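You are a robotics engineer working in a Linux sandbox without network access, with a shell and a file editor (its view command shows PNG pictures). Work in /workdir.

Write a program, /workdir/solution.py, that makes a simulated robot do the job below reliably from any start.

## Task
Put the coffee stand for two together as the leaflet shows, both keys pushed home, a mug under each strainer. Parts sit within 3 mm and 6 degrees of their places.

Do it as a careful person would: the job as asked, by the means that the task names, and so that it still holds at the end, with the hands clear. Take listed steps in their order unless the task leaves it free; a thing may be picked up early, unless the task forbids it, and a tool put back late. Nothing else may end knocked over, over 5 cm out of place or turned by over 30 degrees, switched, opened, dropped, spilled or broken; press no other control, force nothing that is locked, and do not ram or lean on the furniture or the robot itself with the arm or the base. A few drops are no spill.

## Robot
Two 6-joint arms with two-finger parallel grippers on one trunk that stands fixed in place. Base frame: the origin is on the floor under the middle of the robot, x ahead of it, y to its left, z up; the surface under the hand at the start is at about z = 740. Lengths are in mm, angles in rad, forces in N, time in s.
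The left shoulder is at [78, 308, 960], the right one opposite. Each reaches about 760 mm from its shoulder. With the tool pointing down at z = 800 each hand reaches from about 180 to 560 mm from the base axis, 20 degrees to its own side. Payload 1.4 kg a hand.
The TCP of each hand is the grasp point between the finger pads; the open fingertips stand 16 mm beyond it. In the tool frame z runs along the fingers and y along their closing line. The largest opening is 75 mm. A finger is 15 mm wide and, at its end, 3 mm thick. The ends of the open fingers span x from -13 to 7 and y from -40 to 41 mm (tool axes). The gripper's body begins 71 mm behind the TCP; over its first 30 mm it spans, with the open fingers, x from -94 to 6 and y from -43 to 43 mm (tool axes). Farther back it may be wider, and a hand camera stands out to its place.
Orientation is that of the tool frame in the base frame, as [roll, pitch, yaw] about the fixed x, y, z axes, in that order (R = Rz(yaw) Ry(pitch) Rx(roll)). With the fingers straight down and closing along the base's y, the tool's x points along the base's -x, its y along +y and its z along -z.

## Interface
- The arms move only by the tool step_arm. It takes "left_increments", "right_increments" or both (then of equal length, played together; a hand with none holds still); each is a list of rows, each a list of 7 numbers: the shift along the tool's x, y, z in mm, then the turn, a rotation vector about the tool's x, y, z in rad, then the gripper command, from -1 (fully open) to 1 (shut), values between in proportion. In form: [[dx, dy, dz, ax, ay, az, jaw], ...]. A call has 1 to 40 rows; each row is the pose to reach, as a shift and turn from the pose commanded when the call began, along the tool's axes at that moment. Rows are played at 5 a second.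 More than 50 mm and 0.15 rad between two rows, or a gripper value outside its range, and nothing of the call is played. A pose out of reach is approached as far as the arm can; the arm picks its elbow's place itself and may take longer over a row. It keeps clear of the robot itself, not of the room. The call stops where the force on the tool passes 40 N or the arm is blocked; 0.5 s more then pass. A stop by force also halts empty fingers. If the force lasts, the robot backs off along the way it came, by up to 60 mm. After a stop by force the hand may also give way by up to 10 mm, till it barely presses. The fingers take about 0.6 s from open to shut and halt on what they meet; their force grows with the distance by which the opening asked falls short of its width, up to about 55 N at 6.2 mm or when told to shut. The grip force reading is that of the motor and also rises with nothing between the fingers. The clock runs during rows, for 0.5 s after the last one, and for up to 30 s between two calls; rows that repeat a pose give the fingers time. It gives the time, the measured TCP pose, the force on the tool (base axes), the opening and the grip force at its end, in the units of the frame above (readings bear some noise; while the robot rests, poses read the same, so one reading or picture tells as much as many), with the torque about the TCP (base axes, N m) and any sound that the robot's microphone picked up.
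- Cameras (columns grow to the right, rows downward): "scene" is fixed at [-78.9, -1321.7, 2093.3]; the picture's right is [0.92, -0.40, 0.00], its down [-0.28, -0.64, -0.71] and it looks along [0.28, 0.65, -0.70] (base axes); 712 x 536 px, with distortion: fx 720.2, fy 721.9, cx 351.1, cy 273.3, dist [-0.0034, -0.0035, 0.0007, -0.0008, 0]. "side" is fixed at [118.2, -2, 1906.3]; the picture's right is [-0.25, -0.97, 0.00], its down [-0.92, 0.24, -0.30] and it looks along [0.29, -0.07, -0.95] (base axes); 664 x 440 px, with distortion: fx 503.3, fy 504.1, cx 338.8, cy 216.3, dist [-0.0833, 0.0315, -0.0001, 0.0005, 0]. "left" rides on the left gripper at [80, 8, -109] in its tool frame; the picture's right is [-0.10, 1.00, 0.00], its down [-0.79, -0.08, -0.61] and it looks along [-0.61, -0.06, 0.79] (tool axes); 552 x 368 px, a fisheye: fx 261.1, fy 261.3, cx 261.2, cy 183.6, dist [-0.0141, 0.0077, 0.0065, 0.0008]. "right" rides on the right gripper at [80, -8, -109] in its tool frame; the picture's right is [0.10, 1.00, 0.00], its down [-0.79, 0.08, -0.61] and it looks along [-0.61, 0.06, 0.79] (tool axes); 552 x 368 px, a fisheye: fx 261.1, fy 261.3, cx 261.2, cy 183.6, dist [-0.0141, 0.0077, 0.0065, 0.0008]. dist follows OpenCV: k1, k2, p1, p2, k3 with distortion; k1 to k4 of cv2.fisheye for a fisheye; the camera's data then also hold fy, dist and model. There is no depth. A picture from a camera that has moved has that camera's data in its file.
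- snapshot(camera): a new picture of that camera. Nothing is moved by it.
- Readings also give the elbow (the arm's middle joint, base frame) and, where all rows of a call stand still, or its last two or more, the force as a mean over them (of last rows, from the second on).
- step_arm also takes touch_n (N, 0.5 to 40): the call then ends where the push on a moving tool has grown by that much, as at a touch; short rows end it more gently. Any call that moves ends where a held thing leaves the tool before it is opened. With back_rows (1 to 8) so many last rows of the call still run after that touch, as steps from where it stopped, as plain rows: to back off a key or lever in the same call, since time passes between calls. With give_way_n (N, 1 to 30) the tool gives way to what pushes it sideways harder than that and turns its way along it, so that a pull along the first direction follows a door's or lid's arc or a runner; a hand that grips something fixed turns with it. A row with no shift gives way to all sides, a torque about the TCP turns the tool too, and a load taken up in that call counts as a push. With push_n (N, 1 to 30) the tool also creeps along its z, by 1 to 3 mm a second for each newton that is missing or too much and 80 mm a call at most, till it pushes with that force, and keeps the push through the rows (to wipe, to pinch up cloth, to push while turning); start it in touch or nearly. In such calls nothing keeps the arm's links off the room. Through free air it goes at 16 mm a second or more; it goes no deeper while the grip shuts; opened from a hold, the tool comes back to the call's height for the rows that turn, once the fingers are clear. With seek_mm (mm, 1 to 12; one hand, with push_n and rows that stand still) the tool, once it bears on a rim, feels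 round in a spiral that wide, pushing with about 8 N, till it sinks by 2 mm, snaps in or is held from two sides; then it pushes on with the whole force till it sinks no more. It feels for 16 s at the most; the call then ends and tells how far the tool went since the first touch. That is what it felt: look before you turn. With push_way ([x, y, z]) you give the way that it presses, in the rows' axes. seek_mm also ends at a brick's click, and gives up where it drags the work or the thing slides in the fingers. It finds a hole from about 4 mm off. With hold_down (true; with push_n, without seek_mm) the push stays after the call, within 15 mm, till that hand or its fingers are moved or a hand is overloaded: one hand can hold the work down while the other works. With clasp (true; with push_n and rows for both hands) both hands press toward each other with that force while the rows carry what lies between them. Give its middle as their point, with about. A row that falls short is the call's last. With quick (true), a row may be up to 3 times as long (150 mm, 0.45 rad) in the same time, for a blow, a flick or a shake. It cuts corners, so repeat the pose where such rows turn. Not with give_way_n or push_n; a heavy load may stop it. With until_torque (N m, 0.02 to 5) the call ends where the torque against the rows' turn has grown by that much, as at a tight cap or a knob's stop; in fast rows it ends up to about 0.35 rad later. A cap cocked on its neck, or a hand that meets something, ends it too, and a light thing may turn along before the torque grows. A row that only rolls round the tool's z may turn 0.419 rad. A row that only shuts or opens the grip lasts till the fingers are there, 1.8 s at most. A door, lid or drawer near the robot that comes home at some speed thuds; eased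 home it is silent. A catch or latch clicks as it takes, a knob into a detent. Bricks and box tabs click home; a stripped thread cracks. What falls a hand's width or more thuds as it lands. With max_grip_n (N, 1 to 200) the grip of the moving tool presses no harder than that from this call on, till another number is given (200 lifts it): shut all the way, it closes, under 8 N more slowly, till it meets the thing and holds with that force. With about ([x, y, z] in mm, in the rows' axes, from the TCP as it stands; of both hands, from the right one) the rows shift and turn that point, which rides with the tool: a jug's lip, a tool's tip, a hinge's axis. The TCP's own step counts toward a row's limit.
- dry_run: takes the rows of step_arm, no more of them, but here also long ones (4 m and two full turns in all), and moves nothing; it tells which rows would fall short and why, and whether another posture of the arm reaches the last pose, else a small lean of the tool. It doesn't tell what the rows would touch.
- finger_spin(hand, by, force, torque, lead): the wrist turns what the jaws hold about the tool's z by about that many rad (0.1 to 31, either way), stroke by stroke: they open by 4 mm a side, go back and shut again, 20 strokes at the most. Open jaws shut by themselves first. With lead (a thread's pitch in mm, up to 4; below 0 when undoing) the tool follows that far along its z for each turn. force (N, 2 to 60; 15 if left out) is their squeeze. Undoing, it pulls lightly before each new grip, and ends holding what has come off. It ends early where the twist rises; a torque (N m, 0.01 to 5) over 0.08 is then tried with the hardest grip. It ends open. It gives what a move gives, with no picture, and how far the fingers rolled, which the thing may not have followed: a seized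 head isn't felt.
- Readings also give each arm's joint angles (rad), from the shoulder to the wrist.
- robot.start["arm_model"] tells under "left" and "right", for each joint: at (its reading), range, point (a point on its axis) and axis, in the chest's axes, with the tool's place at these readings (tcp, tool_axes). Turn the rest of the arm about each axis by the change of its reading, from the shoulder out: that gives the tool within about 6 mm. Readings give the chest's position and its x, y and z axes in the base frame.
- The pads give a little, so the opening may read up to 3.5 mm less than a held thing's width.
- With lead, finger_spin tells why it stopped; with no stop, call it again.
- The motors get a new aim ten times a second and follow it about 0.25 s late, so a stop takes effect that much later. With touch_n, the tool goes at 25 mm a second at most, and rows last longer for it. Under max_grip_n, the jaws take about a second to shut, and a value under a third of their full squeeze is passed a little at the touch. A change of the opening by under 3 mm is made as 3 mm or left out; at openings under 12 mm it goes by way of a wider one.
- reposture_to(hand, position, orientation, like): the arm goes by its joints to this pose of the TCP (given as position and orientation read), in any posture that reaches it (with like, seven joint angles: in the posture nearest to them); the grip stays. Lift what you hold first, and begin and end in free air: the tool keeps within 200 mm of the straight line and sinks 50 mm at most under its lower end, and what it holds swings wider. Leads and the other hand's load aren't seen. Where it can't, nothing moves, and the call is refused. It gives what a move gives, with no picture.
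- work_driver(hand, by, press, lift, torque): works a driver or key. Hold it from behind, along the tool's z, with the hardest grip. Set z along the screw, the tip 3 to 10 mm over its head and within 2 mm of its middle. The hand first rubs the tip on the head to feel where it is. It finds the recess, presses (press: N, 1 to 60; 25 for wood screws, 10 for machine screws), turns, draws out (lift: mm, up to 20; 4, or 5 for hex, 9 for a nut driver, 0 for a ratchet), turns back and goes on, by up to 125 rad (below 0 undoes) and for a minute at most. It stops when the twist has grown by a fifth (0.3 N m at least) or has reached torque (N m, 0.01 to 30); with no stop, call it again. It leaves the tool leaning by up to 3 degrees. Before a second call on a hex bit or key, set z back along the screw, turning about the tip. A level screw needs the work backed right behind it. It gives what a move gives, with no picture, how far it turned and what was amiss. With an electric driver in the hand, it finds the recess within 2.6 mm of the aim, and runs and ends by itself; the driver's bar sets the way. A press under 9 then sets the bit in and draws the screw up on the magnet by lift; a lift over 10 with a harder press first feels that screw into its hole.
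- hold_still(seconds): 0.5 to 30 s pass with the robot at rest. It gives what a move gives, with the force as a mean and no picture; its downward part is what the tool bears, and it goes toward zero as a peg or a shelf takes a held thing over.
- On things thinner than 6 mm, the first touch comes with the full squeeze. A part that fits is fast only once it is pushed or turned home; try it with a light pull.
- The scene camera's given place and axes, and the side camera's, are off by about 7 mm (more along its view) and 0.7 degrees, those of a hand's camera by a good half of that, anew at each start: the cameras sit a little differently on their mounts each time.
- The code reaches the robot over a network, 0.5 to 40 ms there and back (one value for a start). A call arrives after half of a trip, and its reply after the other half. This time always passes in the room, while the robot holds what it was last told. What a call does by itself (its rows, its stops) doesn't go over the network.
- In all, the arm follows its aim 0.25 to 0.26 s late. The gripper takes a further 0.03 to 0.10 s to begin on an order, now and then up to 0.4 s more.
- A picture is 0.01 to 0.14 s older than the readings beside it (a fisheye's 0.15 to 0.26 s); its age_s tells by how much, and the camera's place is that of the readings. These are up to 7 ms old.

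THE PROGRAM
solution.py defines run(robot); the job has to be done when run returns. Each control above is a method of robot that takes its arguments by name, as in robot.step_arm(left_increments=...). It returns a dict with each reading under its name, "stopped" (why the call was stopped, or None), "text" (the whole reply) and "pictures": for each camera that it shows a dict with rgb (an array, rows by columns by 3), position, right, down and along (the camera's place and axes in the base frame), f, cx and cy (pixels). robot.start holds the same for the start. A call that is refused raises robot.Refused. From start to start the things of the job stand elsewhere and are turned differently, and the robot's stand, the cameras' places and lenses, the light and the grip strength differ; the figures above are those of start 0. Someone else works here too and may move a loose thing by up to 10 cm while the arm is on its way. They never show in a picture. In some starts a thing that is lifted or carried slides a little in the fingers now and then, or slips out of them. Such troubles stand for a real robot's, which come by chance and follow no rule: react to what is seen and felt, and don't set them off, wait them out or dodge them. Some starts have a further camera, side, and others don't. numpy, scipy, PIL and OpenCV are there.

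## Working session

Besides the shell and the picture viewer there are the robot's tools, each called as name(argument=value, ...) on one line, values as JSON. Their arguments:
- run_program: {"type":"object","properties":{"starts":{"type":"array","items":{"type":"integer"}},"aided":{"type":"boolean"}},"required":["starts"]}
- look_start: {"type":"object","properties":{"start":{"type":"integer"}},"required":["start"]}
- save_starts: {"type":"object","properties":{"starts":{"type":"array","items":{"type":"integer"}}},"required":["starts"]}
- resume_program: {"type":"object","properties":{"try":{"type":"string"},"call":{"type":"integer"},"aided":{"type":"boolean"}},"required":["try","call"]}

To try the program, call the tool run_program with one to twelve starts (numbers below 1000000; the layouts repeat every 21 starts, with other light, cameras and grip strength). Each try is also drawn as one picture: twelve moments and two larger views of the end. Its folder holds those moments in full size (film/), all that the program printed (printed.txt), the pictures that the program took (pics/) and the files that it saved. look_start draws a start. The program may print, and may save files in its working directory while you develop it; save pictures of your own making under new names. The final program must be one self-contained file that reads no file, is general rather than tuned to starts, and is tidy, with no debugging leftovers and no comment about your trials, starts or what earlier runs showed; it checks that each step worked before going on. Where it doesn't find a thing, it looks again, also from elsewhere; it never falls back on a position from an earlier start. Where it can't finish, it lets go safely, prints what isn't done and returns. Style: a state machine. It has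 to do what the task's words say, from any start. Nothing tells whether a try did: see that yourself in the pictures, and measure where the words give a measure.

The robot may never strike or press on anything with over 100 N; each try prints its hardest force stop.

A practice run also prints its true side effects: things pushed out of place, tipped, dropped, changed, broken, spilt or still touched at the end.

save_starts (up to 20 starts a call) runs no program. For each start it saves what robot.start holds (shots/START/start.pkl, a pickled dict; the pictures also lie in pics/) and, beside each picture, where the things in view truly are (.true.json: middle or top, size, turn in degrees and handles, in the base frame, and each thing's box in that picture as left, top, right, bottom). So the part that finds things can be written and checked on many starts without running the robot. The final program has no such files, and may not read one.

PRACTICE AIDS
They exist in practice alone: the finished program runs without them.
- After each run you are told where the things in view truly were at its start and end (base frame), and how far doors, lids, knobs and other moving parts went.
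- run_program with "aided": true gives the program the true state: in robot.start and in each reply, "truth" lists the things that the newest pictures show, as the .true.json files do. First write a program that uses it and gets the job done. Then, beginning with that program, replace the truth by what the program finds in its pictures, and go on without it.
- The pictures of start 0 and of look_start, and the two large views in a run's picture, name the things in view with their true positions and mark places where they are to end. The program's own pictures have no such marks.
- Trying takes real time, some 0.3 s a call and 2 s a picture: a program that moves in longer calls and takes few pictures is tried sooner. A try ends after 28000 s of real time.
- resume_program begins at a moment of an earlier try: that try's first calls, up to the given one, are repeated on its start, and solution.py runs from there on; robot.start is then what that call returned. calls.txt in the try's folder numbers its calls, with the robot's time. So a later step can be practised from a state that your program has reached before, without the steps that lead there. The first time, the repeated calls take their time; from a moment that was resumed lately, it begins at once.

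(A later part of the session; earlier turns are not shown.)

```bash
cd /workdir && cat src/m_machine.py
```

```text
# -------------------------------------------------------------------------------------------- state machine

@dataclass(eq=False)
class Seat:
    """A place on the stand, in the frame of the base, with the part that is fitted there and the goes it took."""
    kind: Kind
    local: np.ndarray
    part: Thing = None
    goes: int = 0


class Assembly:
    """The state machine. Each state is a method that does one step, checks it and gives the next state."""
    PATIENCE = 14  # troubles in a row

    def __init__(self, robot):
        self.robot, self.world = robot, World(robot.start)
        self.arms = {hand: Arm(robot, self.world, hand) for hand in HANDS}
        self.seats = [Seat(KINDS[name], local) for name, places in STEPS for local in places]
        self.base, self.leaflet = self.world.add("base", BASE), self.world.add("leaflet", LEAFLET)
        for seat in sorted(self.seats, key=lambda seat: -seat.kind.shape.radius * (seat.kind.name != "strainer")):
            self.world.add(seat.kind.name, seat.kind.shape)
        self.part = self.move = self.seat = self.watcher = None
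        self.avoided, self.readied, self.doubted = [], [], []
        self.inspections = ["crest", None]  # the steps before which the stand is looked over
        self.troubles = self.goes = self.transfers = self.pushes = 0

    def run(self, state=None):
        state = state or self.survey
        while state:
            try:
                state = self.enter(state)
            except (Trouble, self.robot.Refused) as trouble:
                print("Trouble:", trouble)
                self.troubles += 1
                state = self.recover if self.troubles < self.PATIENCE else self.give_up

    def enter(self, state):
        return state()

    # Seats.

    def open_seats(self, name=None):
        return [seat for seat in self.seats if not seat.part and name in (None, seat.kind.name)]

    def place(self, seat):
        """The pose of a seat, going by the part that bears it."""
        hosts = [other for other in self.seats if other.part and other.kind.name == seat.kind.host]
        if not hosts:
            return self.base.pose @ seat.local
        host = min(hosts, key=lambda other: apart(other.local, seat.local)[0])
        return host.part.pose @ inverse(host.local) @ seat.local

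    def misfit(self, part, goal):
        """How far a part is from a pose, in mm and degrees, leaving out the turns that don't change it."""
        angle = apart(goal @ part.kind.twins, part.pose)[1].min()
        if len(part.kind.twins) > 2:
            angle = np.degrees(np.arccos(min(1, goal[:3, Z] @ part.pose[:3, Z])))
        return length((part.pose - goal)[:3] @ [0, 0, part.shape.middle[Z], 1] * [1, 1, 0.7]), angle

    # Looking.

    def look(self, camera, fingers=False):
        """Takes a picture, learns from it, and searches it for the things that are missing."""
        world = self.world
        if camera in HANDS and not world.still:
            self.arms[camera].rest()
            world.still = True
        view = View(self.robot.snapshot(camera=camera)["pictures"][camera], world.cameras[camera])
        if fingers:
            world.observe(view, world.limbs[camera].fingers)
        view.fits = world.observe(view, [thing for thing in world.present() if thing.shape.clear])
        for thing, fit in view.fits.items():
            if thing.status == "loose":
                world.judge(view, thing, fit)
        if view.fisheye and self.sees(view, self.part) and self.part.status in ("loose", "held"):
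            world.turn_right(view, self.part, 20)
        world.map_table(view)
        for thing in world.things:
            if thing.status == "missing" and (sighting := world.spot(view, thing)):
                world.adopt(view, thing, sighting)
        return view

    def sees(self, view, thing):
        return bool(view) and thing in view.fits and view.fits[thing].quality > GOOD_FIT

    def fixed_cameras(self):
        return sorted(set(self.world.cameras) - set(HANDS), reverse=True)

    def scene(self, hand, *ignored):
        limbs = self.world.limbs
        things = [thing for thing in self.world.present() if thing not in ignored and thing is not limbs[hand].held]
        scene = Scene(things, limbs[OTHER[hand]].balls(margin=ARM_MARGIN))
        if not self.world.named("rack"):
            scene.floor = TABLE + 125
        return scene

    def park(self, hand):
        side, self.watcher = 1 if hand == "left" else -1, None
        goal = pointing(WAIST[hand] + [140, side * 190, 60], side * 55, 20)
        if apart(self.world.limbs[hand].pose, goal)[0] > 30:
            self.arms[hand].travel(goal, self.scene(hand))

    def watch(self, hand, points, beside=None, reserved=()):
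        """Brings a free hand's camera to where it shows some points well, and looks. Gives the view, or None.

        It leaves room for the other arm to take its tool to the reserved poses.
        """
        arm, scene = self.arms[hand], self.scene(hand)
        scene.balls = loft(scene.balls, *[self.world.limbs[OTHER[hand]].balls(tool, ARM_MARGIN) for tool in reserved])
        for goal in vantages(self.world, hand, scene, points, beside)[:3]:
            try:
                arm.travel(goal, self.scene(hand))
                arm.set_gap(75)
                return self.look(hand)
            except Trouble as trouble:
                print("No view:", trouble)
        return None

    def watch_with_either(self, points, beside=None):
        for hand in sorted(HANDS, key=lambda hand: length(points.mean(0) - WAIST[hand])):
            if not self.world.limbs[hand].held:
                if not self.world.limbs[OTHER[hand]].held:
                    self.park(OTHER[hand])
                view = self.watch(hand, points, beside)
                if view:
                    return view
        return None

    def measure_held(self, share=1.0):
        """Sees how the part sits in the fingers, with the other hand's camera too if that is watching or has to."""
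        part, hand = self.part, self.world.holder(self.part).hand
        self.world.loosen(part, share)
        if any([self.sees(self.look(camera), part) for camera in (hand, self.watcher) if camera]):
            return
        self.world.loosen(part, 2.5)
        view = self.watch(OTHER[hand], part.points, self.world.cameras[hand].pose[:3, 3])
        seen = self.sees(view, part) | self.sees(self.look(hand), part)
        self.park(OTHER[hand])
        if not seen:
            raise Trouble(f"the {part.name} doesn't show well in the fingers")

    # Planning.

    def plan(self, part):
        """Plans a part's next move. One that isn't due yet is only moved if it would be hard to take later."""
        seats = self.open_seats(part.name)
        goals = np.array([self.place(seat) for seat in seats]) @ pose(part.kind.short * unit(part.kind.entry))
        before = list(itertools.takewhile(lambda seat: seat not in seats, self.open_seats()))
        self.part, self.move, roomy = part, None, None
        for leeway in (0, 1):
            scene = Scene([thing for thing in self.world.present() if thing is not part])
            scene.leeway = leeway
            planner, stops = Planner(self.world, part, scene, self.avoided), self.world.stops(part)
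            scene.shapes += [(seat.kind.shape, self.place(seat)) for seat in before]
            later = Planner(self.world, part, scene, self.avoided).plan(goals, stops) if before else None
            if later and later.cost < 7 and part.status == "loose":
                return None
            self.move = planner.plan(goals, stops, stop_first=bool(before))
            if later and part.status == "loose" and not (self.move and self.move.cost < later.cost - 1):
                return None
            if self.move and (self.move.ending == "seat" or not self.transfers or part.status == "loose"):
                break
            roomy = self.move = roomy or self.move
        if self.move:
            self.seat = seats[apart(goals, self.move.goal)[0].argmin()]
        return self.move

    def plan_stop(self):
        """Plans to put the held part down wherever that is easiest."""
        part, stops = self.part, self.world.stops(self.part)
        scene = Scene([thing for thing in self.world.present() if thing is not part])
        scene.leeway, self.move, self.troubles = 1, None, self.troubles + 1
        if len(stops):
            planner = Planner(self.world, part, scene)
            costs = planner.costs(stops, (0, 0, self.world.lift(part)), np.isfinite(planner.taking))
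            move = planner.cheapest(costs, stops, "stop")
            self.move = move if np.isfinite(move.cost) else None
        return self.move

    def tool_for(self, placed):
        """The pose of the tool that puts the held part at a pose."""
        return placed @ inverse(self.part.frame.local)

    def goal(self, back=0.0):
        """The pose of the tool that has the held part so far from where the hand is to leave it in its seat."""
        kind, seat = self.part.kind, self.place(self.seat)
        twin = kind.twins[apart(seat @ kind.twins, self.move.goal)[1].argmin()]
        aside = {"key": shift(z=1.3 + max(0, back - 14) / 2), "strainer": shift(y=-min(5, back / 5))}
        return self.tool_for(seat @ twin @ pose((kind.short + back) * unit(kind.entry)) @ aside.get(kind.name, pose()))

    # Taking and leaving.

    def way_out(self, hand, grasp, placed):
        """The pose from which an open hand comes in for a grasp, or to which it leaves."""
        tool, scene = placed @ grasp.tools, self.scene(hand, self.part)
        scene.leeway = 1
        cost, chosen = exit_costs(self.world.limbs[hand].linkage, scene, tool[None], grasp[None])
        return tool @ pose(EXITS[chosen[0] if np.isfinite(cost[0]) else grasp.exits.argmax()])

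    def close_in(self, hand, grasp, target):
        """Comes up to a grasp on a target, looks at the part once more, and puts the open fingers round it."""
        arm, part = self.arms[hand], self.part
        arm.set_gap(min(grasp.openings, arm.limb.gap + 0.3))
        for _ in range(3):
            expected = target()
            arm.travel(self.way_out(hand, grasp, expected), self.scene(hand))
            arm.set_gap(grasp.openings)
            seen = self.sees(self.look(hand), part) or part.status == "fitted"
            distance, angle = apart(expected, target())
            if not seen or part.status == "missing" or distance > 25 or angle > 25:
                raise Trouble(f"the {part.name} isn't where it was")
            if distance < 6 and angle < 6:
                break
        tool, start = target() @ grasp.tools, self.way_out(hand, grasp, target())
        arm.nudge(start)
        arm.glide(between(start, tool, 0.55))
        arm.settle(between(start, tool, 0.55), 1.5, way=unit((tool - start)[:3, 3]))
        arm.glide(tool, 7)
        arm.settle(tool, 1.2)

    def take(self, hand, grasp):
        """Shuts a hand on the part, which settles into the nearest grasp that suits the width that the fingers read."""
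        limb, part, grasps = self.world.limbs[hand], self.part, self.part.kind.candidates
        self.close_in(hand, grasp, lambda: part.pose)
        self.arms[hand].set_gap(0)
        (distance, angle), excess = apart(grasps.tools, grasp.tools), limb.gap - grasps.widths
        misses = np.where((excess > -5) & (excess < 7 + 0.3 * angle), distance + angle / 3 + np.abs(excess + 1), np.inf)
        if limb.gap < 1 or misses.min() > 38:
            self.leave(hand, grasp)
            part.frame.shake(spread((5, 5, 0.5), (1, 1, 8)), part.shape.middle)
            raise Trouble(f"the fingers don't hold the {part.name}")
        self.world.hold(limb, part, replace(grasps[misses.argmin()], exits=grasp.exits))
        self.world.loosen(part, misses.min() / 25)

    def leave(self, hand, grasp):
        """Opens the fingers from a grasp and draws the hand away."""
        arm = self.arms[hand]
        way_out = self.way_out(hand, grasp, arm.limb.pose @ inverse(grasp.tools))
        arm.set_gap(grasp.openings)
        arm.glide(between(arm.limb.pose, way_out, 0.4), 7)
        arm.glide(way_out, 20)

    def let_go(self, status, local, sigmas, parent=None):
        """Leaves the held part, which is then taken to be near a pose."""
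        part, limb = self.part, self.world.holder(self.part)
        grasp = replace(limb.grasp, tools=inverse(part.frame.local))
        limb.unload()
        part.put(status, local, sigmas, parent)
        if part.kind.snug:
            self.arms[limb.hand].ease_open(7)
        self.leave(limb.hand, grasp)

    def count_transfer(self):
        self.transfers += 1
        if self.transfers % 7 == 0:
            raise Trouble(f"the {self.part.name} keeps changing hands")

    def lower(self):
        """Leaves the held part at the stop that is planned."""
        arm, part, goal = self.arms[self.move.hand], self.part, self.move.goal
        lift = self.world.lift(part)
        self.park(OTHER[arm.hand])
        arm.travel(arm.first_in_reach(*shift(z=[lift + 8, lift]) @ self.tool_for(goal)), self.scene(arm.hand))
        self.measure_held()
        arm.settle(shift(z=lift) @ self.tool_for(goal), 1.5)
        arm.glide(shift(z=20 if part.name == "crest" else 11) @ self.tool_for(goal))
        if arm.press(self.tool_for(goal), DOWN, part.frame.local[:3, 3]) > (12 if part.name == "strainer" else 8):
            arm.glide(shift(z=lift) @ self.tool_for(goal))
            raise Trouble(f"the {part.name} meets something on its way down")
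        self.let_go("loose", goal, spread((3, 3, 0.5), (0.5, 0.5, 4)))
        part.dropped &= goal[Z, :3] @ part.kind.rests[0][Z, :3] < 0.9

    # States.

    def survey(self):
        """Finds the things with the fixed cameras, and relates the hands' cameras to them."""
        for hand in HANDS:
            self.park(hand)
        for camera in self.fixed_cameras():
            self.look(camera)
        middle = np.mean([thing.pose[:3, 3] for thing in self.world.present()] or [(500, 0, TABLE)], 0)
        for hand in HANDS:
            toward = middle - WAIST[hand]
            yaw = np.degrees(np.arctan2(toward[Y], toward[X]))
            for swing, roll in ((0, 0), (-20 * np.sign(yaw), 60 * np.sign(yaw))):
                goal = pose(WAIST[hand]) @ turn(Z, yaw + swing) @ pointing((290, 0, 10), 0, 0, roll)
                self.arms[hand].travel(goal, self.scene(hand))
                self.look(hand, fingers=True)
            self.park(hand)
        return self.locate

    def locate(self):
        """Looks from ever new places until every thing is found and has been seen from near by."""
        world, visited, view = self.world, [np.zeros(3)], None
        self.troubles += 1
        for _ in range(40 if self.troubles < self.PATIENCE else 0):
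            if world.doubtful():
                thing = world.doubtful()[0]
                beside = view.frame.pose[:3, 3] if self.sees(view, thing) else None
                thing.looks += 1
                view = self.watch_with_either(thing.points, beside if thing.dropped or thing.looks > 1 else None)
                if thing.status == "loose" and view and thing.looks > 2 and not self.sees(view, thing):
                    thing.lose()
                thing.confirmed |= thing.status == "loose" and (not view or thing.looks > 2)
            elif world.missing():
                visited.append(world.likely_spot(visited))
                again = view and length(visited[-1] - visited[-2]) < 30
                view = self.watch_with_either(visited[-1][None], view.frame.pose[:3, 3] if again else None)
            else:
                if not world.named("rack"):
                    world.add_fixtures()
                return self.choose
        print("Not found:", ", ".join(thing.name for thing in world.missing()))
        return self.give_up

    def choose(self):
        """Picks the next part in the leaflet's order and plans its first move."""
        world = self.world
        for hand in HANDS:
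            self.park(hand)
        for camera in self.fixed_cameras():
            self.look(camera)
            if not world.missing():
                break
        if world.missing() or world.doubtful():
            return self.locate
        name = self.open_seats()[0].kind.name if self.open_seats() else None
        if name in self.inspections:
            self.inspections.remove(name)
            return self.inspect
        if self.doubted:
            return self.reopen
        if not name:
            return None
        for part in world.named("board") + world.named("key") if name == "post" else ():
            if part.status == "loose" and part not in self.readied:
                if self.plan(part):
                    return self.fetch
                self.readied.append(part)
        parts = [part for part in world.named(name) if part.status == "loose"]
        parts.sort(key=lambda part: (part is not self.part, cdist([part.pose[:3, 3]], list(WAIST.values())).min()))
        for part in parts:
            if self.plan(part):
                return self.fetch
        for part in parts:
            part.confirmed, part.looks = False, 0
        self.troubles += 2
        raise Trouble(f"no way to bring a {name} to its place")

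    def fetch(self):
        """Takes the part and lifts it."""
        arm, lift = self.arms[self.move.hand], self.world.lift(self.part)
        self.park(OTHER[arm.hand])
        self.part.hints, self.part.searches = [self.part.pose], 0
        self.take(arm.hand, self.move.grasp)
        clear = shift(z=lift) @ arm.limb.pose
        arm.glide(clear, 9)
        arm.settle(clear, 5, self.part.frame.local[:3, 3])
        return self.carry

    def carry(self):
        """Sees how the part sits in the fingers, and plans from there."""
        self.measure_held()
        if not self.plan(self.part) and not self.plan_stop():
            raise Trouble(f"no way on with the {self.part.name}")
        return {"seat": self.bring, "stop": self.set_down, "hand": self.hand_over}[self.move.ending]

    def set_down(self):
        """Puts the part down at a stop, to take it anew."""
        part = self.part
        self.count_transfer()
        self.lower()
        self.look(self.move.hand)
        due = part.name == self.open_seats()[0].kind.name
        return self.fetch if due and part.status == "loose" and self.plan(part) else self.choose

    def hand_over(self):
        """Passes the part to the other hand."""
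        move, part = self.move, self.part
        giver, taker = self.arms[move.hand], self.arms[OTHER[move.hand]]
        self.count_transfer()
        self.park(taker.hand)
        giver.travel(move.goal @ move.grasp.tools, self.scene(giver.hand))
        giver.settle(move.goal @ move.grasp.tools, 3)
        self.measure_held()
        self.take(taker.hand, move.taker)
        self.leave(giver.hand, move.grasp)
        self.park(giver.hand)
        return self.carry

    def bring(self):
        """Brings the part up to its seat, and the other hand's camera to where it shows the two from another side."""
        arm, part = self.arms[self.move.hand], self.part
        entry = length(part.kind.entry)
        self.park(OTHER[arm.hand])
        standoffs = [self.goal(back) for back in (entry + 8, entry, part.kind.engagement + 7)]
        arm.travel(arm.first_in_reach(*standoffs), self.scene(arm.hand))
        arm.settle(arm.first_in_reach(*standoffs[1:]), 2)
        self.measure_held()
        way = -part.pose[:3, :3] @ unit(part.kind.entry)
        nose = part.points[part.points @ way > (part.points @ way).max() - (22 if part.kind.snug else 99)]
        if part.name != "dish":
            points, reserved = loft(nose, nose + 0.4 * entry * way), (self.goal(), self.goal(entry / 2))
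            if self.watch(OTHER[arm.hand], points, arm.limb.camera.pose[:3, 3], reserved):
                self.watcher = OTHER[arm.hand]
        self.goes = 0
        return self.carry if self.misfit(part, self.place(self.seat))[1] > 20 else self.line_up

    def line_up(self):
        """Holds the part just before the rim of its seat, and measures both again."""
        arm, part = self.arms[self.move.hand], self.part
        before = self.goal(part.kind.engagement + 7)
        arm.glide(before, 8)
        arm.settle(before, 1.8, part.frame.local[:3, 3])
        self.goes += 1
        if self.goes > 6:
            raise Trouble(f"the {part.name} doesn't go into its seat")
        if self.watcher or self.goes > 1:
            self.measure_held(0.4)
        return self.insert

    def insert(self):
        """Presses the part gently into its seat. If it lands on the rim, or askew, it is lined up anew."""
        arm, part, kind = self.arms[self.move.hand], self.part, self.part.kind
        way = -self.place(self.seat)[:3, :3] @ unit(kind.entry)
        aside = np.cross(way, RANDOM.normal(size=3)) * 0.6 * (kind.snug and self.goes > 2)
        nose = carry(part.frame.local, [-24 * unit(kind.entry) * bool(kind.short)])[0]
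        gates, guided = ((kind.engagement,), kind.engagement - 5) if kind.snug else ((kind.engagement, 0), -np.inf)
        if kind.name == "strainer":
            arm.glide(self.goal(14), 6)
        lead = 10 + min(self.goes, 4) * kind.snug + (not kind.snug)
        rocking = kind.snug * (0.3 if kind.name == "board" else 1.3)
        short = arm.press(pose(aside) @ self.goal(), way, nose, gates, guided, -5 * kind.snug, lead, rocking)
        if short > (self.goes - 3 if kind.short else 3):
            self.base.frame.shake(spread((0.5, 0.5, 0), (0, 0, 0.2)))
            return self.line_up
        self.measure_held(0.4)
        goal = self.goal() @ part.frame.local
        distance, angle = self.misfit(part, pose(0.5 * way * ((part.pose - goal)[:3, 3] @ way)) @ goal)
        tolerance = (6, 6) if kind.snug else (1.3 + 0.2 * self.goes + 0.6 * (kind.name == "dish"), 2.5 + 0.4 * self.goes)
        return self.release if distance < tolerance[0] and angle < tolerance[1] else self.line_up

    def release(self):
        """Lets go of the part in its seat. One that the seat doesn't guide comes to rest flat on it."""
        part, placed = self.part, self.part.pose
        play = spread((4 if part.kind.short else 1.5, 1.5, 1.5), 2)
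        if not part.kind.snug:
            middle = shift(z=part.shape.middle[Z])
            seat = self.place(self.seat) @ middle
            placed = seat @ from_twist(to_twist(inverse(seat) @ placed @ middle) * [1, 1, 0, 0, 0, 1]) @ inverse(middle)
            play = spread((1.5, 1.5, 0.5), (0.5, 0.5, 4))
        self.seat.goes += 1
        self.let_go("fitted", inverse(self.base.pose) @ placed, play, self.base.frame)
        self.base.frame.shake(spread((1, 1, 0), (0, 0, 0.4)))
        return self.check

    def drive(self):
        """Pushes a key home by pinching its head against the tenon, which leaves the stand where it is."""
        part, seat, options = self.part, self.seat, []
        seat.goes += 1
        scene = Scene([thing for thing in self.world.present() if thing is not part])
        scene.leeway = 1
        for hand in HANDS:
            linkage, costs = self.world.limbs[hand].linkage, KEY_PINCHES.costs
            for grasps in (KEY_REACHES, KEY_PINCHES):
                tools = self.place(seat) @ grasps.tools
                costs = costs + np.maximum(posture_costs(linkage, scene, tools, hand_balls(hand, grasps.openings)),
                                           exit_costs(linkage, scene, tools, grasps)[0])
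            options.append((costs.min(), hand, costs.argmin()))
        cost, hand, best = min(options)
        if not np.isfinite(cost):
            raise Trouble("no way to push the key home")
        arm, self.move, rise = self.arms[hand], Move(cost, hand, KEY_PINCHES[best], "seat", self.place(seat)), 0
        self.park(OTHER[hand])
        reach, pinch = KEY_REACHES[best], KEY_PINCHES[best]
        for _ in range(3):
            self.close_in(hand, reach, lambda: self.place(seat) @ shift(z=rise))
            arm.close_during(inverse(reach.tools) @ pinch.tools, pinch.widths + 9)
            arm.settle(self.place(seat) @ shift(z=rise) @ pinch.tools, 1.2)
            out = arm.pinch(pinch.widths + 1.5) - pinch.widths
            self.leave(hand, replace(pinch, openings=np.clip(out + 46, 46, 75)))
            if out > -5:
                part.put("fitted", seat.local @ shift(x=-max(0, out)), spread((3, 0.5, 0.5), 1), self.base.frame)
            if -5 < out < 1.5:
                break
            rise += 2 * np.sign(out)
        self.pushes += 1
        if self.pushes < 12:
            self.doubted += [other for other in self.seats if other.part and other.kind.short and other not in self.doubted]
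        return self.check

    def check(self):
        """Measures how the part sits, from more than one side unless its seat guides it, and has it redone if need be."""
        def within(*limits):
            return (self.misfit(part, self.place(seat)) < np.array(limits)).all()

        part, seat = self.part, self.seat
        allowed = np.maximum((part.kind.allowance, 4.2), (2.8, 5.5) if seat.goes > 2 + bool(part.kind.short) else 0)
        view, sights = self.look(self.move.hand if self.move else "left"), 0
        for _ in range(3):
            sights += self.sees(view, part)
            if sights >= 2 - part.kind.snug and (within(*allowed) or part.kind.short and not within(6, 180)):
                break
            if not within(*allowed):
                part.frame.shake(spread((1, 1, 0.3), (0.3, 0.3, 2)), part.shape.middle)
            view = self.watch_with_either(part.points, view.frame.pose[:3, 3] if view else None)
        if not sights:
            part.lose(*self.place(seat) @ pose(np.outer([0, 0.5, 1], part.kind.entry) * bool(part.kind.short)))
            part.dropped = True
            raise Trouble(f"the {part.name} isn't in its seat")
        if not within(*allowed):
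            if part.kind.short and within(30, 15):
                self.troubles += 1
                return self.drive if self.troubles < self.PATIENCE else self.give_up
            part.status = "loose"
            raise Trouble(f"the {part.name} sits badly")
        if part.kind.snug:
            part.put("fitted", seat.local, spread(0.5, 0.15), self.base.frame)
        seat.part, seat.goes, self.avoided, self.troubles, self.transfers = part, 0, [], 0, 0
        return self.choose

    def recover(self):
        """After a trouble: goes on with a part that is still in the fingers, or else looks for it anew."""
        part, limb = self.part, self.world.holder(self.part) if self.part else None
        if self.move:
            self.avoided.append((self.move.hand, self.move.grasp.tools))
        if limb and self.arms[limb.hand].grips():
            return self.carry
        if limb:
            limb.unload()
            part.lose(*part.hints, *[self.place(seat) for seat in self.open_seats(part.name)])
            part.dropped = True
        elif part and part.status == "fitted" and not self.seat.part:
            return self.check
        elif part and part.status == "loose":
            part.confirmed, part.looks, part.evidence = False, 0, 0
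        return self.choose if self.world.named("rack") else self.survey

    def inspect(self):
        """Looks the stand over from both sides. The keys, which slide easily, and what has shifted are checked anew."""
        done = [seat for seat in self.seats if seat.part]
        for seat in done:
            seat.part.frame.shake(spread(0.5, 0.3) if seat.kind.snug else spread((1.5, 1.5, 0.5), (0.7, 0.7, 2)))
        for hand in HANDS:
            self.watch(hand, loft(*[seat.part.points for seat in done]))
            self.park(hand)
        for seat in done:
            distance, angle = self.misfit(seat.part, self.place(seat))
            if distance > 2.8 or angle > 5.5 or seat.kind.short:
                if seat.kind.name in ("mug", "key", "crest", "strainer"):
                    self.doubted.append(seat)
                else:
                    print(f"Not done: a {seat.kind.name} is {distance:.0f} mm and {angle:.0f} degrees from its place.")
        return self.choose

    def reopen(self):
        """Takes up a seat again, to see how its part sits now."""
        self.seat, self.move = self.doubted.pop(0), None
        self.part, self.seat.part = self.seat.part, None
        self.part.frame.shake(spread((2.5, 0.5, 0.5), 1))
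        return self.check

    def give_up(self):
        """Puts down what a hand holds, draws the hands back, and tells what is left to do."""
        for step in (self.put_away, *[partial(self.park, hand) for hand in HANDS]):
            try:
                step()
            except (Trouble, self.robot.Refused) as trouble:
                print("Trouble:", trouble)
        print("Not done:", ", ".join(seat.kind.name for seat in self.open_seats()))
        return None

    def put_away(self):
        limb = self.part and self.world.holder(self.part)
        if limb and self.plan_stop():
            self.lower()
        elif limb:
            self.arms[limb.hand].press(pose([0, 0, TABLE - limb.pose[Z, 3]]) @ limb.pose, DOWN, (0, 0, 0))
            self.let_go("loose", self.part.pose, spread(5, 5))


def run(robot):
    Assembly(robot).run()
```

```bash
cd /workdir && cat src/g_plan.py; cat dev/t_drydrop.py; cat dev/tail.py
```

```text
# ------------------------------------------------------------------------------------------------- planning

FAR, ARM_MARGIN = 30.0, 20.0


class Scene:
    """What an arm has to keep clear of: the table, shapes at their poses, and balls."""

    def __init__(self, things, balls=()):
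        self.shapes = [(thing.shape, thing.pose) for thing in things] + [(TRUNK, pose())]
        self.balls, self.floor, self.leeway = balls, TABLE, 0.0

    def clearance(self, balls):
        """The free room round each ball, as far as FAR."""
        centres, radii = balls[..., :3].reshape(-1, 3), balls[..., 3].ravel()
        room = np.minimum(centres[:, Z] - self.floor, FAR + radii)
        for shape, placed in self.shapes:
            corners, near = carry(placed, shape.corners), np.arange(len(centres))
            middle, half = (corners.max(0) + corners.min(0)) / 2, np.ptp(corners, axis=0) / 2
            for axis in (Y, X, Z):
                near = near[np.abs(centres[near, axis] - middle[axis]) < half[axis] + room[near]]
            room[near] = np.minimum(room[near], shape.distance(carry(inverse(placed), centres[near])))
        if len(self.balls):
            room = np.minimum(room, (cdist(centres, self.balls[:, :3]) - self.balls[:, 3]).min(1))
        return (room - radii).reshape(balls.shape[:-1])


def posture_costs(linkage, scene, tools, in_hand):
    """How awkward poses of the tool are, by the room left to joints, fingers and arm; infinite where there is none."""
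    angles, room = linkage.reach(tools)
    costs = np.full(len(tools), np.inf)
    good = np.flatnonzero(room > 0.05 - 0.035 * scene.leeway)
    for some in np.array_split(good, len(good) // 1000 + 1) if len(good) else ():
        balls = arm_balls(linkage.hand, angles[some], in_hand[some] if in_hand.ndim == 3 else in_hand)
        clearance = scene.clearance(place_balls(linkage.stance, balls))
        fingers, rest = clearance[:, :len(FINGER_BALLS)].min(1), clearance[:, len(FINGER_BALLS):].min(1)
        cost = 0.1 / room[some].clip(0.03) + 2 / fingers.clip(1, 7) + 10 / rest.clip(1, 25)
        costs[some] = np.where((fingers > 1.5 - scene.leeway) & (rest > 6 - 4 * scene.leeway), cost, np.inf)
    return costs


def route(limb, scene, goal, margin, stride):
    """True joint angles, close together, from where the arm is to the goal, with the clearance at each; or None.

    The way keeps a margin, except near its ends, and prefers legs that are shorter than the stride.
    """
    linkage, in_hand = limb.linkage, limb.hand_and_load()

    def measure(angles):
        return scene.clearance(place_balls(linkage.stance, arm_balls(limb.hand, angles, in_hand))).min(-1)

    ends = np.array([linkage.true_angles, goal])
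    tools, spare = forward(limb.hand, ends)[0], measure(ends)

    def wanted(angles):
        away = length(forward(limb.hand, angles)[0][:, None, :3, 3] - tools[:, :3, 3])
        return np.minimum((spare - 2 + 0.15 * away).min(1), margin)

    raised = flat(shift(*grid((0, -50, -110), (-50, 0, 50), (30, 70, 130, 200)))[:, None] @ tools)
    raised, room = backward(limb.hand, raised)
    folded = np.repeat(ends, 18, 0)
    folded[:, 1:4] = np.tile(np.radians(np.transpose(grid((-20, 5, 30), (60, 100, 140), (20, 70)))), (2, 1))
    nodes = loft(ends, raised[room > 0.1], folded)
    pairs = nodes[RANDOM.integers(len(nodes), size=(2, 150))]
    mixed = pairs[0] + RANDOM.random((150, 6)) * (pairs[1] - pairs[0]) + RANDOM.normal(size=(150, 6)) * 0.25
    nodes = loft(nodes, mixed.clip(LOWEST + [0, 0.2, 0.5, 0.2, 0.3, 0.1], HIGHEST - [0, 0.2, 0.3, 0.2, 0.3, 0.1]))
    nodes = nodes[measure(nodes) > wanted(nodes)]
    travel = cdist(*[nodes * [450, 450, 350, 260, 220, 130]] * 2)
    weights, checked = travel * (1 + travel / stride) + 30, {}
    while len(checked) < 250:
        _, parents = dijkstra(weights, indices=1, return_predecessors=True)
        if parents[0] < 0:
            break
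        legs, at = [], 0
        while at != 1:
            leg = at, parents[at]
            if leg not in checked:
                angles = np.linspace(*nodes[list(leg)], int(travel[leg] / 14) + 2)[1:]
                checked[leg] = angles, measure(angles)
                if (checked[leg][1] < wanted(angles)).any():
                    weights[leg] = weights[leg[::-1]] = np.inf
                    break
            legs.append(checked[leg])
            at = parents[at]
        else:
            return tuple(map(np.concatenate, zip(*legs)))
    return None


@dataclass
class Move:
    """A hand takes a part by a grasp to a goal: its seat, a stop on the way, or the other hand's grasp."""
    cost: float
    hand: str
    grasp: Grasps
    ending: str
    goal: np.ndarray
    taker: Grasps = None


def exit_costs(linkage, scene, tools, grasps):
    """For grasps at these poses: the cost of the first of the EXITS that is free, and which one that is."""
    costs, chosen = np.full(len(tools), np.inf), np.zeros(len(tools), int)
    for index, way in enumerate(EXITS):
        left = np.flatnonzero((costs > 2 + 0.1 * index) & grasps.exits[:, index])
        worst = np.zeros(len(left))
        for share in (1, 0.6, 0.25):
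            balls = hand_balls(linkage.hand, grasps.openings[left])
            worst = np.maximum(worst, posture_costs(linkage, scene, tools[left] @ pose(share * way), balls))
            better = worst + 0.1 * index < costs[left]
            left, worst = left[better], worst[better]
        costs[left], chosen[left] = worst + 0.1 * index, index
    return costs, chosen


def shortlist(costs, count):
    """Marks a varied choice of the cheaper ones among finite costs."""
    chosen = np.argsort(costs + RANDOM.exponential(2, costs.shape), None)[:count]
    return np.isin(np.arange(costs.size), chosen).reshape(costs.shape) & np.isfinite(costs)


class Planner:
    """Finds the first move of the cheapest chain that takes a part from where it is to one of some seats."""
    STOP, HAND_OVER = 2.5, 3.0

    def __init__(self, world, part, scene, avoided=()):
        self.world, self.part, self.kind, self.scene = world, part, part.kind, scene
        self.grasps = self.kind.grasps
        holder = world.holder(part)
        if holder:
            self.grasps += replace(holder.grasp, tools=inverse(part.frame.local))[None]
            self.taking = np.full((2, len(self.grasps)), np.inf)
            self.taking[HANDS.index(holder.hand), -1] = 0
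        else:
            self.taking = self.costs(part.pose[None], (0, 0, world.lift(part)))[0]
            if scene.leeway and part.kind.mass < 0.05 and np.isfinite(self.taking).sum() < 4:
                self.grasps += self.slanted()
                self.taking = self.costs(part.pose[None], (0, 0, world.lift(part)))[0]
            self.taking += 8 / max(1, np.isfinite(self.taking).sum())  # a few grasps only are easily lost
        for hand, tool in avoided:
            distance, angle = apart(self.grasps.tools, tool)
            self.taking[HANDS.index(hand), (distance < 15) & (angle < 20)] += 2

    def slanted(self):
        """More grasps of a light part that lies at the limit of reach."""
        found = self.grasps[:0]
        for hand in HANDS * 12:
            grasps = self.kind.slanted(30000)
            tools, linkage = self.part.pose @ grasps.tools, self.world.limbs[hand].linkage
            near = np.flatnonzero(linkage.reach(tools)[1] > 0)[:4000]
            costs = posture_costs(linkage, self.scene, tools[near], hand_balls(hand, grasps.openings[near]))
            found += self.kind.free(grasps[near[np.isfinite(costs)]])
            if len(found) > 300:
                break
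        return found

    def costs(self, placements, way, wanted=True):
        """For each placement, hand and grasp: the cost of coming in open and of leaving along a way, or back."""
        result = np.full((len(placements), 2, len(self.grasps)), np.inf, np.float32)
        for side, hand in enumerate(HANDS):
            linkage = self.world.limbs[hand].linkage
            place, index = np.nonzero(np.broadcast_to(wanted, result.shape)[:, side])
            tools = placements[place] @ self.grasps.tools[index]
            ways, worst = np.broadcast_to(way, (len(placements), 3))[place], np.zeros(len(place))
            left = np.flatnonzero(linkage.reach(tools)[1] > 0)
            for share in (0, 1, 0.4) if np.any(way) else (0,):
                balls = hand_balls(hand, (self.grasps.widths if share else self.grasps.openings)[index[left]])
                cost = posture_costs(linkage, self.scene, pose(share * ways[left]) @ tools[left], balls)
                worst[left] = np.maximum(worst[left], cost)
                left = left[np.isfinite(cost)]
            leaving = exit_costs(linkage, self.scene, tools[left], self.grasps[index[left]])[0]
            result[place[left], side, index[left]] = np.maximum(worst[left], leaving)
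        return result + np.float32(self.grasps.costs)

    def cheapest(self, costs, goals, ending):
        total = costs + self.taking
        goal, side, grasp = np.unravel_index(total.argmin(), total.shape)
        return Move(total.min(), HANDS[side], self.grasps[grasp], ending, goals[goal])

    def plan(self, seats, stops, stop_first=False):
        """The first move, or None. Stops are places where the part can be put down and taken anew."""
        twins = self.kind.twins[:1] if len(self.kind.twins) > 2 else self.kind.twins
        seats = flat(seats[:, None] @ self.kind.twins)
        ways = seats[:, :3, :3] @ self.kind.entry
        direct = self.costs(seats, ways, shortlist(self.taking, 300 if len(twins) < len(self.kind.twins) else 9999))
        best = self.cheapest(direct + (np.inf if stop_first else 0), seats, "seat")
        if best.cost <= self.taking.min() + self.STOP + 3.5:
            return best if np.isfinite(best.cost) else None
        some = slice(None, None, len(self.kind.twins) // len(twins))
        to_go = self.costs(seats[some], ways[some]).min(0)
        moves = [] if stop_first else [best, self.hand_over(self.taking, to_go)[0]]
        for extra in (0, 250):
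            if extra:
                to_go = np.minimum(to_go, self.hand_over(np.zeros(to_go.shape), to_go, 120)[1])
            via = self.by_stops(stops, to_go, extra)
            moves += [self.cheapest(via, stops, "stop")] if len(stops) else []
            if extra:
                onward = np.minimum(via.min(0, initial=np.inf), np.inf if stop_first else to_go)
                moves.append(self.hand_over(self.taking, onward)[0])
            if any(np.isfinite(move.cost) for move in moves):
                return min(moves, key=lambda move: move.cost)
        return None

    def by_stops(self, stops, to_go, extra):
        """For each stop, hand and grasp: the cost of putting the part down there and going on, by more stops or not."""
        wanted = shortlist(self.taking, 70) | shortlist(to_go, 70) | shortlist(np.zeros(to_go.shape), extra)
        stopping = self.costs(stops, (0, 0, self.world.lift(self.part)), wanted)
        for _ in range(3):
            via = stopping + (stopping + to_go).min((1, 2))[:, None, None] + self.STOP
            to_go = np.minimum(to_go, via.min(0, initial=np.inf))
        return via

    def hand_over(self, so_far, to_go, count=40):
        """The cheapest move that passes the part, in the air, from grasps with these costs so far to grasps with
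        these still to go; and for each giving grasp the cost of going on in that way."""
        best, grasps, onward = Move(np.inf, "", None, "hand", None), self.grasps, np.full(to_go.shape, np.inf)
        spots = shift(*grid((300, 380), (-110, 0, 110), (1000, 1080)))
        goals = spots[RANDOM.integers(len(spots), size=300)] @ pose(axes=Rotation.random(300, RANDOM).as_matrix())
        goals = goals @ pose(-self.kind.shape.middle)
        goals = goals[self.scene.clearance(place_balls(goals, self.kind.shape.skin)).min(1) > 25]
        for side, hand in enumerate(HANDS):
            givers, takers = np.flatnonzero(shortlist(so_far[side], count)), np.flatnonzero(shortlist(to_go[1 - side], 40))
            if not len(givers) or not len(takers):
                continue
            giving = place_balls(grasps.tools[givers], hand_balls(hand, grasps.openings[givers]))
            taking = place_balls(grasps.tools[takers], hand_balls(OTHER[hand], grasps.openings[takers]))
            gaps = np.array([gap_between(balls, taking) for balls in giving])
            wanted = np.zeros(to_go.shape, bool)
            wanted[side, givers], wanted[1 - side, takers] = gaps.max(1) > 10, gaps.max(0) > 10
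            costs = self.costs(goals, (0, 0, 0), wanted)
            total = ((costs[:, side] + so_far[side])[:, givers, None] + self.HAND_OVER
                     + (costs[:, 1 - side] + to_go[1 - side])[:, None, takers]
                     + np.where(gaps > 10, 20 / gaps.clip(1, 40), np.inf))
            onward[side, givers] = total.min((0, 2))
            for index in np.argsort(total, None)[:200]:
                goal, giver, taker = np.unravel_index(index, total.shape)
                move = Move(total.flat[index], hand, grasps[givers[giver]], "hand", goals[goal], grasps[takers[taker]])
                if move.cost < best.cost and self.arms_apart(move):
                    best = move
        return best, onward

    def arms_apart(self, move):
        """Whether the arms keep clear of each other while the one comes in for a part and the other leaves it."""
        def balls(hand, grasp, share):
            linkage = self.world.limbs[hand].linkage
            angles = linkage.reach(move.goal @ grasp.tools @ pose(share * EXITS[grasp.exits.argmax()]))[0]
            return place_balls(linkage.stance, arm_balls(hand, angles, hand_balls(hand, grasp.openings)))

        for first, second in ((0, 0), (0, 0.5), (0, 1), (0.5, 0), (1, 0)):
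            giving, taking = balls(move.hand, move.grasp, first), balls(OTHER[move.hand], move.taker, second)
            rest = len(FINGER_BALLS)
            if gap_between(giving, taking) < 10 or gap_between(giving[rest:], taking[rest:]) < 30:
                return False
        return True


def gap_between(balls, others):
    """The least gap between some balls and each stack of others."""
    gaps = cdist(others[..., :3].reshape(-1, 3), balls[:, :3]) - balls[:, 3]
    return (gaps.min(1).reshape(others.shape[:-1]) - others[..., 3]).min(-1)


def vantages(world, hand, scene, points, beside=None):
    """Poses of the tool, best first, from which its camera shows some points; if asked, across another's view."""
    limb, middle, size = world.limbs[hand], points.mean(0), length(np.ptp(points, axis=0))
    yaw, pitch, roll, way = grid(np.arange(0, 360, 20), (0, 20, 40, 60, 80), (-90, -45, 0, 45, 90), (50, 100, 160, 230))
    tools = pointing(middle, yaw, pitch, roll) @ shift(-35, 0, -way)
    in_hand = hand_balls(hand, 75.0) + [0, 0, 0, 12]
    costs = posture_costs(limb.linkage, scene, tools, in_hand) + np.abs(way - 50 - size / 4) / 60
    eyes = (tools @ limb.camera.local)[:, :3, 3]
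    sights = unit(eyes - middle)
    costs += 2 * np.abs(sights[:, Z] - (0.8 if beside is None else 0.5)) + RANDOM.random(len(costs)) * 0.7
    if beside is not None:
        costs += 4 * np.abs(sights @ unit(beside - middle)) ** 2
    best = np.argsort(costs)[:min(60, np.isfinite(costs).sum())]
    shapes = [(thing.shape, thing.pose) for thing in world.present()]
    blockers, points = Blockers(shapes, world.limbs[OTHER[hand]].balls()), RANDOM.permutation(points)[:60]
    hidden = np.array([blockers.hide(eyes[index], points + 25 * sights[index]).mean() for index in best])
    return tools[best[np.argsort(costs[best] + 5 * hidden)]]
# t_drydrop.py part count [seed]: a part in each of its landings, brought to its seat on the fake robot
exec(open('/workdir/dev/lib.py').read())
from types import SimpleNamespace as NS
Assembly.enter,Assembly.plan=_enter,_plan
class Fake:
    class Refused(Exception): pass
    def __init__(s,start): s.start=start;s.r={k:v for k,v in start.items() if k!='pictures'};s.n=0;s.width={h:0 for h in HANDS}
    def step_arm(s,**k):
        h='left' if 'left_increments' in k else 'right';rows=np.array(k[h+'_increments']);s.n+=1
        P=from_twist(np.r_[np.zeros((1,6)),rows[:,:6]]);d,a=apart(P[:-1],P[1:]);assert len(rows)<=40 and d.max()<50 and a.max()<8.6,(len(rows),d.max(),a.max())
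        T=pose(s.r[h+'_position'],Rotation.from_euler('xyz',s.r[h+'_orientation']).as_matrix())@P[-1]
        s.r[h+'_position']=T[:3,3];s.r[h+'_orientation']=Rotation.from_matrix(T[:3,:3]).as_euler('xyz')
        s.r[h+'_finger_gap']=max((1-rows[-1,6])*37.5,s.width[h]);return dict(s.r,stopped=None,text='')
def look(m,camera,fingers=False):
    m.robot.looks+=1;return NS(fits={t:NS(quality=.8) for t in m.world.present()},frame=m.world.cameras[camera],fisheye=camera in HANDS)
def press(a,goal,way,point,*x,**k): a.glide(goal);a.settle(goal,.1);return 0
_ci=Assembly.close_in
def close_in(m,hand,grasp,target): m.robot.width[hand]=0;_ci(m,hand,grasp,target);m.robot.width[hand]=29 if m.part.status=='fitted' else grasp.widths-.5
def enter(m,state):
    n=state.__name__
    if n in ('fetch','hand_over','set_down','drive','inspect','recover','give_up') : m.txt+=" "+(f'{m.part.name[:1]}:{m.move.hand[0]}{m.move.grasp.widths:.0f}({m.move.cost:.0f})' if n=='fetch' else n)
    try: return state()
    except Trouble as e: m.txt+=f' [{n}: {e}]';raise
Assembly.look,Arm.press,Assembly.close_in,Assembly.enter,Assembly.PATIENCE=look,press,close_in,enter,6
_travel=Arm.travel
def travel(a,goal,scene):
    try: _travel(a,goal,scene)
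    except Trouble:
        if os.environ.get('WHY'):
            L=a.limb.linkage;q,room=L.reach(goal);out=f'{a.hand} room {room:.2f}'
            for nm,ang in (('from',L.true_angles),('to',q)):
                Bs=place_balls(L.stance,arm_balls(a.hand,ang,a.limb.hand_and_load()));C=scene.clearance(Bs);b=C.argmin();nh=len(hand_balls(a.hand,0.));nl=len(a.limb.hand_and_load())
                d={t.name:t.shape.distance(carry(inverse(t.pose),Bs[b:b+1,:3]))[0] for t in a.world.present() if t is not a.limb.held};d['table']=Bs[b,2]-TABLE;d['trunk']=TRUNK.distance(Bs[b:b+1,:3])[0];d['arm']=(length(scene.balls[:,:3]-Bs[b,:3])-scene.balls[:,3]).min()
                out+=f" | {nm} {forward(a.hand,ang)[0][:3,3].round()} J{np.degrees(ang).round()} {C[b]:.1f} {'load' if nh<=b<nl else ballname(b if b<nh else b-nl+nh,len(C)-nl+nh)}/{min(d,key=d.get)}"
            print(out,file=sys.stderr)
        raise
Arm.travel=travel

import io,contextlib
name=sys.argv[1];rng=np.random.default_rng(int(sys.argv[3]) if sys.argv[3:] else 0)
_hold=World.hold
def hold(w,limb,part,grasp):
    _hold(w,limb,part,grasp);c=pose(-part.frame.local[:3,3]*0);part.frame.anchor=from_twist(RANDOM.normal(size=6)*spread((1.5,.3,1.5),(.7,2,.7)))@part.frame.anchor
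World.hold=hold
for k in range(int(sys.argv[2])):
    i=int(rng.integers(20));t0=time.time();s=pickle.load(open(f'/workdir/shots/{i}/start.pkl','rb'));r=Fake(s);r.looks=0;m=Assembly(r);w,B=true_world(i);m.txt=''
    m.world=w;m.base=w.named('base')[0];m.arms={h:Arm(r,w,h) for h in HANDS};m.inspections=[]
    for t in w.things: t.confirmed=True
    last=[s for s in m.seats if s.kind.name==name][-1]
    for seat in m.seats:
        if seat is last: break
        seat.part=next(t for t in w.named(seat.kind.name) if t.status=='loose');seat.part.put('fitted',seat.local,spread(.3,.1),m.base.frame)
    m.seats=m.seats[:m.seats.index(last)+1];p=next(t for t in w.named(name) if t.status=='loose');m.readied=list(w.things)
    L=p.kind.landings[len(p.kind.rests):];j=k%len(L)
    while True:
        M=shift(rng.uniform(240,640),B[1,3]+rng.uniform(-420,420),TABLE)@turn(Z,rng.uniform(0,360))@L[j]
        if Scene([t for t in w.present() if t is not p]).__class__ and min(t.shape.distance(carry(inverse(t.pose)@M,p.shape.skin[:,:3])).min() for t in w.present() if t is not p)>25 and TRUNK.distance(M[None,:3,3])[0]>60 and min(length(M[:2,3]-v[:2]) for v in WAIST.values())<600: break
    p.put('loose',M,spread(.3,.1));p.dropped=True
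    if os.environ.get('ONLY') and str(k) not in os.environ['ONLY'].split(','): continue
    if os.environ.get('ONLY'): why(w,p,M,(0,0,w.lift(p)),3)
    o=io.StringIO()
    try:
        with contextlib.redirect_stdout(o): m.run(m.choose)
    except Exception: m.txt+='\n'+traceback.format_exc()[-700:]
    print(f'{k}: start {i} landing {j} at {M[:2,3].round()} {time.time()-t0:.0f}s',m.txt.replace('set_down','D').replace('hand_over','H'),'|',[l for l in o.getvalue().splitlines() if not l.startswith('Trouble')] or 'OK',flush=True)


# ===== development tail (not part of the final program) =====
import os, pickle, sys, time, traceback
os.environ.setdefault("OMP_NUM_THREADS", "1")
np.set_printoptions(precision=1, suppress=True, linewidth=170)
_G = globals()
_SH = {id(v): k for k, v in _G.items() if isinstance(v, Shape)}
_SH.update({id(f): ("F", i) for i, f in enumerate(FINGERS)})

class _P(pickle.Pickler):
    def persistent_id(self, o):
        if isinstance(o, type) and _G.get(o.__name__) is o and o.__module__ == Shape.__module__: return ("cls", o.__name__)
        if isinstance(o, Shape): return ("shape", _SH[id(o)])
        if isinstance(o, Kind): return ("kind", o.name)
        if isinstance(o, Spy): return ("robot",)
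class _U(pickle.Unpickler):
    robot = None
    def persistent_load(self, p):
        if p[0] == "cls": return _G[p[1]]
        if p[0] == "shape": return _G[p[1]] if isinstance(p[1], str) else FINGERS[p[1][1]]
        if p[0] == "kind": return KINDS[p[1]]
        return self.robot
def load_state(f, robot=None):
    u = _U(open(f, "rb")); u.robot = robot; return u.load()

_LOG = None
def log(*a):
    global _LOG
    _LOG = _LOG or open("log.txt", "a"); print(*a, file=_LOG, flush=True)

class Spy:
    def __init__(s, robot, n=0):
        s.r, s.n, s.start, s.Refused, s.clock, s.truth, s.calls = robot, n, robot.start, robot.Refused, 0, {}, open("calls.pkl", "ab")
    def __getattr__(s, name):
        def f(**k):
            r = getattr(s.r, name)(**k); s.n += 1; s.last = r; s.clock = r.get("clock", s.clock)
            if name == "step_arm":
                h = "left" if "left_increments" in k else "right"; rows = np.array(k[h + "_increments"])
                odd = r["stopped"] or "as far as" in r["text"] or "sound" in r["text"] or "hear" in r["text"] or len(k) > 1
                log(f"  #{s.n} {s.clock:.1f} {h[0]} n{len(rows)} d{rows[-1,:3]} p{np.array(r[h+'_position'])} F{np.array(r[h+'_contact_force'])} g{r[h+'_finger_gap']} {r[h+'_gripper_force']}", {a: b for a, b in k.items() if "incr" not in a} or "", ("\n!! " + str(r["stopped"]) + " | " + " ".join(l for l in r["text"].splitlines() if not l.startswith(("left_", "right_", "chest", "clock")))) if odd else "")
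            pickle.dump((s.n, name, k, {a: b for a, b in r.items() if a != "pictures"}), s.calls); s.calls.flush()
            return r
        return f

_NAMES = {'stand base': 'base', 'top board': 'board', 'wooden key': 'key', 'painted crest': 'crest', 'drip dish': 'dish', 'blue enamel mug': 'mug', 'strainer cone': 'strainer', 'stand post': 'post'}
def draw(world, view, sc=2):
    im = cv2.resize(np.ascontiguousarray((255 * (view.rgb / 230).clip(0, 1) ** .7).astype('uint8')[..., ::-1]), None, fx=sc, fy=sc, interpolation=cv2.INTER_CUBIC)
    bl = world.blockers(view.frame); C = inverse(view.frame.pose)
    for t in [t for t in world.present() if t.shape.clear] + [t for t in view.fits if t.name == "finger"]:
        e = visible_edges(view, t.shape, C @ t.pose, bl(t), 3); u = view.pixels(carry(C @ t.pose, e.points)); f = view.fits.get(t)
        col = (255, 255, 0) if f is None else (0, 255, 0) if f.quality > GOOD_FIT else (255, 0, 255)
        for a in u: cv2.circle(im, tuple(np.round(((a + .5) * sc - .5) * 16).astype(int)), 7, col, -1, cv2.LINE_AA, 4)
        if f and len(u): cv2.putText(im, f'{f.quality:.2f}', tuple((u.mean(0) * sc).astype(int)), 0, .45, (0, 255, 255), 1)
    return im
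def degs(t): return np.r_[t[:3], np.degrees(t[3:])]

_look, _enter, _plan = Assembly.look, Assembly.enter, Assembly.plan
def _dlook(self, camera, *a, **k):
    w = self.world; before = {t: (t.status, t.pose) for t in w.things}; b0 = self.base.pose; t0 = time.time()
    os.makedirs("ck", exist_ok=True); os.makedirs("ov", exist_ok=True)
    if DUMP: _P(open(f"ck/look{self.robot.n + 1 + (camera in HANDS and not w.still):04d}.pkl", "wb")).dump((self, camera))
    view = _look(self, camera, *a, **k)
    if DUMP: pickle.dump(self.robot.last["pictures"][camera], open(f"ck/pic{self.robot.n:04d}.pkl", "wb"))
    txt = " ".join(f"{t.name[:3]}:{f.quality:.2f}/{f.points}" for t, f in view.fits.items())
    chg = " ".join(f"{t.name}:{before[t][0]}>{t.status}" if before[t][0] != t.status else f"{t.name}~{apart(inverse(b0) @ before[t][1], inverse(self.base.pose) @ t.pose)[0]:.0f}" for t in w.things if before[t][0] != t.status or t.status != "missing" and apart(inverse(b0) @ before[t][1], inverse(self.base.pose) @ t.pose)[0] > 4)
    log(f"LOOK #{self.robot.n} {camera} {time.time() - t0:.1f}s", txt, "|", chg)
    p = self.part
    if p is not None and p.status != "missing":
        rel = inverse(self.base.pose) @ p.pose; rows = adjoint(inverse(p.pose)) @ (p.frame.jacobian() - self.base.frame.jacobian())
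        line = f"     {p.name} {p.status} in base {degs(to_twist(rel))} sd {np.array2string(degs(np.sqrt(np.diag(w.belief.about(rows)))), precision=2)}"
        if p.status == "held": line += f" off grasp {degs(to_twist(inverse(w.holder(p).grasp.tools) @ inverse(p.frame.local)))}"
        log(line)
    tr = self.robot.last.get("truth"); tr = tr if isinstance(tr, list) else (tr or {}).get("things", [])
    for t in tr:
        if _NAMES.get(t["name"]) == "base": self.robot.truth["base"] = t
    if p is not None and p.status != "missing" and "base" in self.robot.truth:
        b = self.robot.truth["base"]; B = pose([*b["centre"][:2], 740]) @ turn(Z, b["yaw"])
        if B[:3, 1] @ self.base.pose[:3, 1] < 0: B = B @ turn(Z, 180)
        mine = carry(inverse(self.base.pose) @ p.pose, [p.shape.middle])[0]
        c = [(carry(inverse(B), [t["centre"]])[0], t) for t in tr if _NAMES.get(t["name"]) == p.name]
        if c:
            at, t = min(c, key=lambda e: length(e[0] - mine))
            log(f"     TRUTH {at} yaw {(t['yaw'] - b['yaw'] + 180) % 360 - 180} tilt {t['tilt']} est-truth {mine - at} base {b['centre'][:2]} {b['yaw']}")
    cv2.imwrite(f"ov/{self.robot.n:04d}.jpg", draw(w, view), [1, 88])
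    return view
def _denter(self, state):
    os.makedirs("ck", exist_ok=True)
    _P(open(f"ck/{self.robot.n:04d}_{state.__name__}.pkl", "wb")).dump((self, state.__name__))
    log(f"STATE #{self.robot.n} t={self.robot.clock:.0f} real={time.time() - _T0:.0f} {state.__name__} {self.part.name if self.part else ''}")
    if STOP_AT and STOP_AT(self, state.__name__): return None
    try: return _enter(self, state)
    except Trouble as e: log("TROUBLE", e); raise
def _dplan(self, part, *a, **k):
    t0 = time.time(); m = _plan(self, part, *a, **k)
    log(f"PLAN {part.name} {time.time() - t0:.1f}s", m and f"{m.hand} w{m.grasp.widths:.0f} tcp{m.grasp.tools[:3, 3]} z{np.array2string(m.grasp.tools[:3, 2], precision=2)} > {m.ending} {m.goal[:3, 3]} cost {m.cost:.1f}")
    return m
Assembly.look, Assembly.enter, Assembly.plan = _dlook, _denter, _dplan
RESUME, STOP_AT, DUMP, EXPERIMENT, _T0 = None, None, True, None, time.time()

def run(robot):
    try:
        if RESUME:
            spy = Spy(robot, int(os.path.basename(RESUME)[:4])); machine, state = load_state(RESUME, spy)
            for a in machine.arms.values(): a.__dict__.setdefault("goal", None)
            if "left_position" in robot.start: machine.world.read(robot.start)
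            if EXPERIMENT: return EXPERIMENT(machine)
            machine.run(getattr(machine, state))
        else: Assembly(Spy(robot)).run()
    except Exception:
        log(traceback.format_exc()); print(traceback.format_exc()[-100:])
    log(f"END real={time.time() - _T0:.0f}")
START = int(os.getcwd().split("start")[-1]) if "start" in os.getcwd() else -1
def skip(*names):
    global STEPS
    STEPS = tuple(s for s in STEPS if s[0] not in names) + tuple(s for s in STEPS if s[0] in names)
def limit(seconds, troubles=6):
    global STOP_AT
    Assembly.PATIENCE = troubles
    STOP_AT = lambda m, s: time.time() - _T0 > seconds
def drops(*names):
    todo, _play = list(names), Arm.play
    def play(arm, aims):
        p = arm.limb.held
        if p and p.name in todo and len(aims) >= 7 and sys._getframe(2).f_code.co_name in ("bring", "hand_over"):
            todo.remove(p.name); k = int(RANDOM.integers(3, max(4, len(aims) // 2 + 1))); log("DROP", p.name, "at row", k, "of", len(aims), (aims[k] @ p.frame.local)[:3, 3])
            gaps = np.zeros(len(aims) + 3); gaps[k:k + 3] = min(75, arm.limb.gap + 12)
            arm.send(np.concatenate([aims, aims[-1:], aims[-1:], aims[-1:]]), gaps); return arm.rest()
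        return _play(arm, aims)
    Arm.play = play
```

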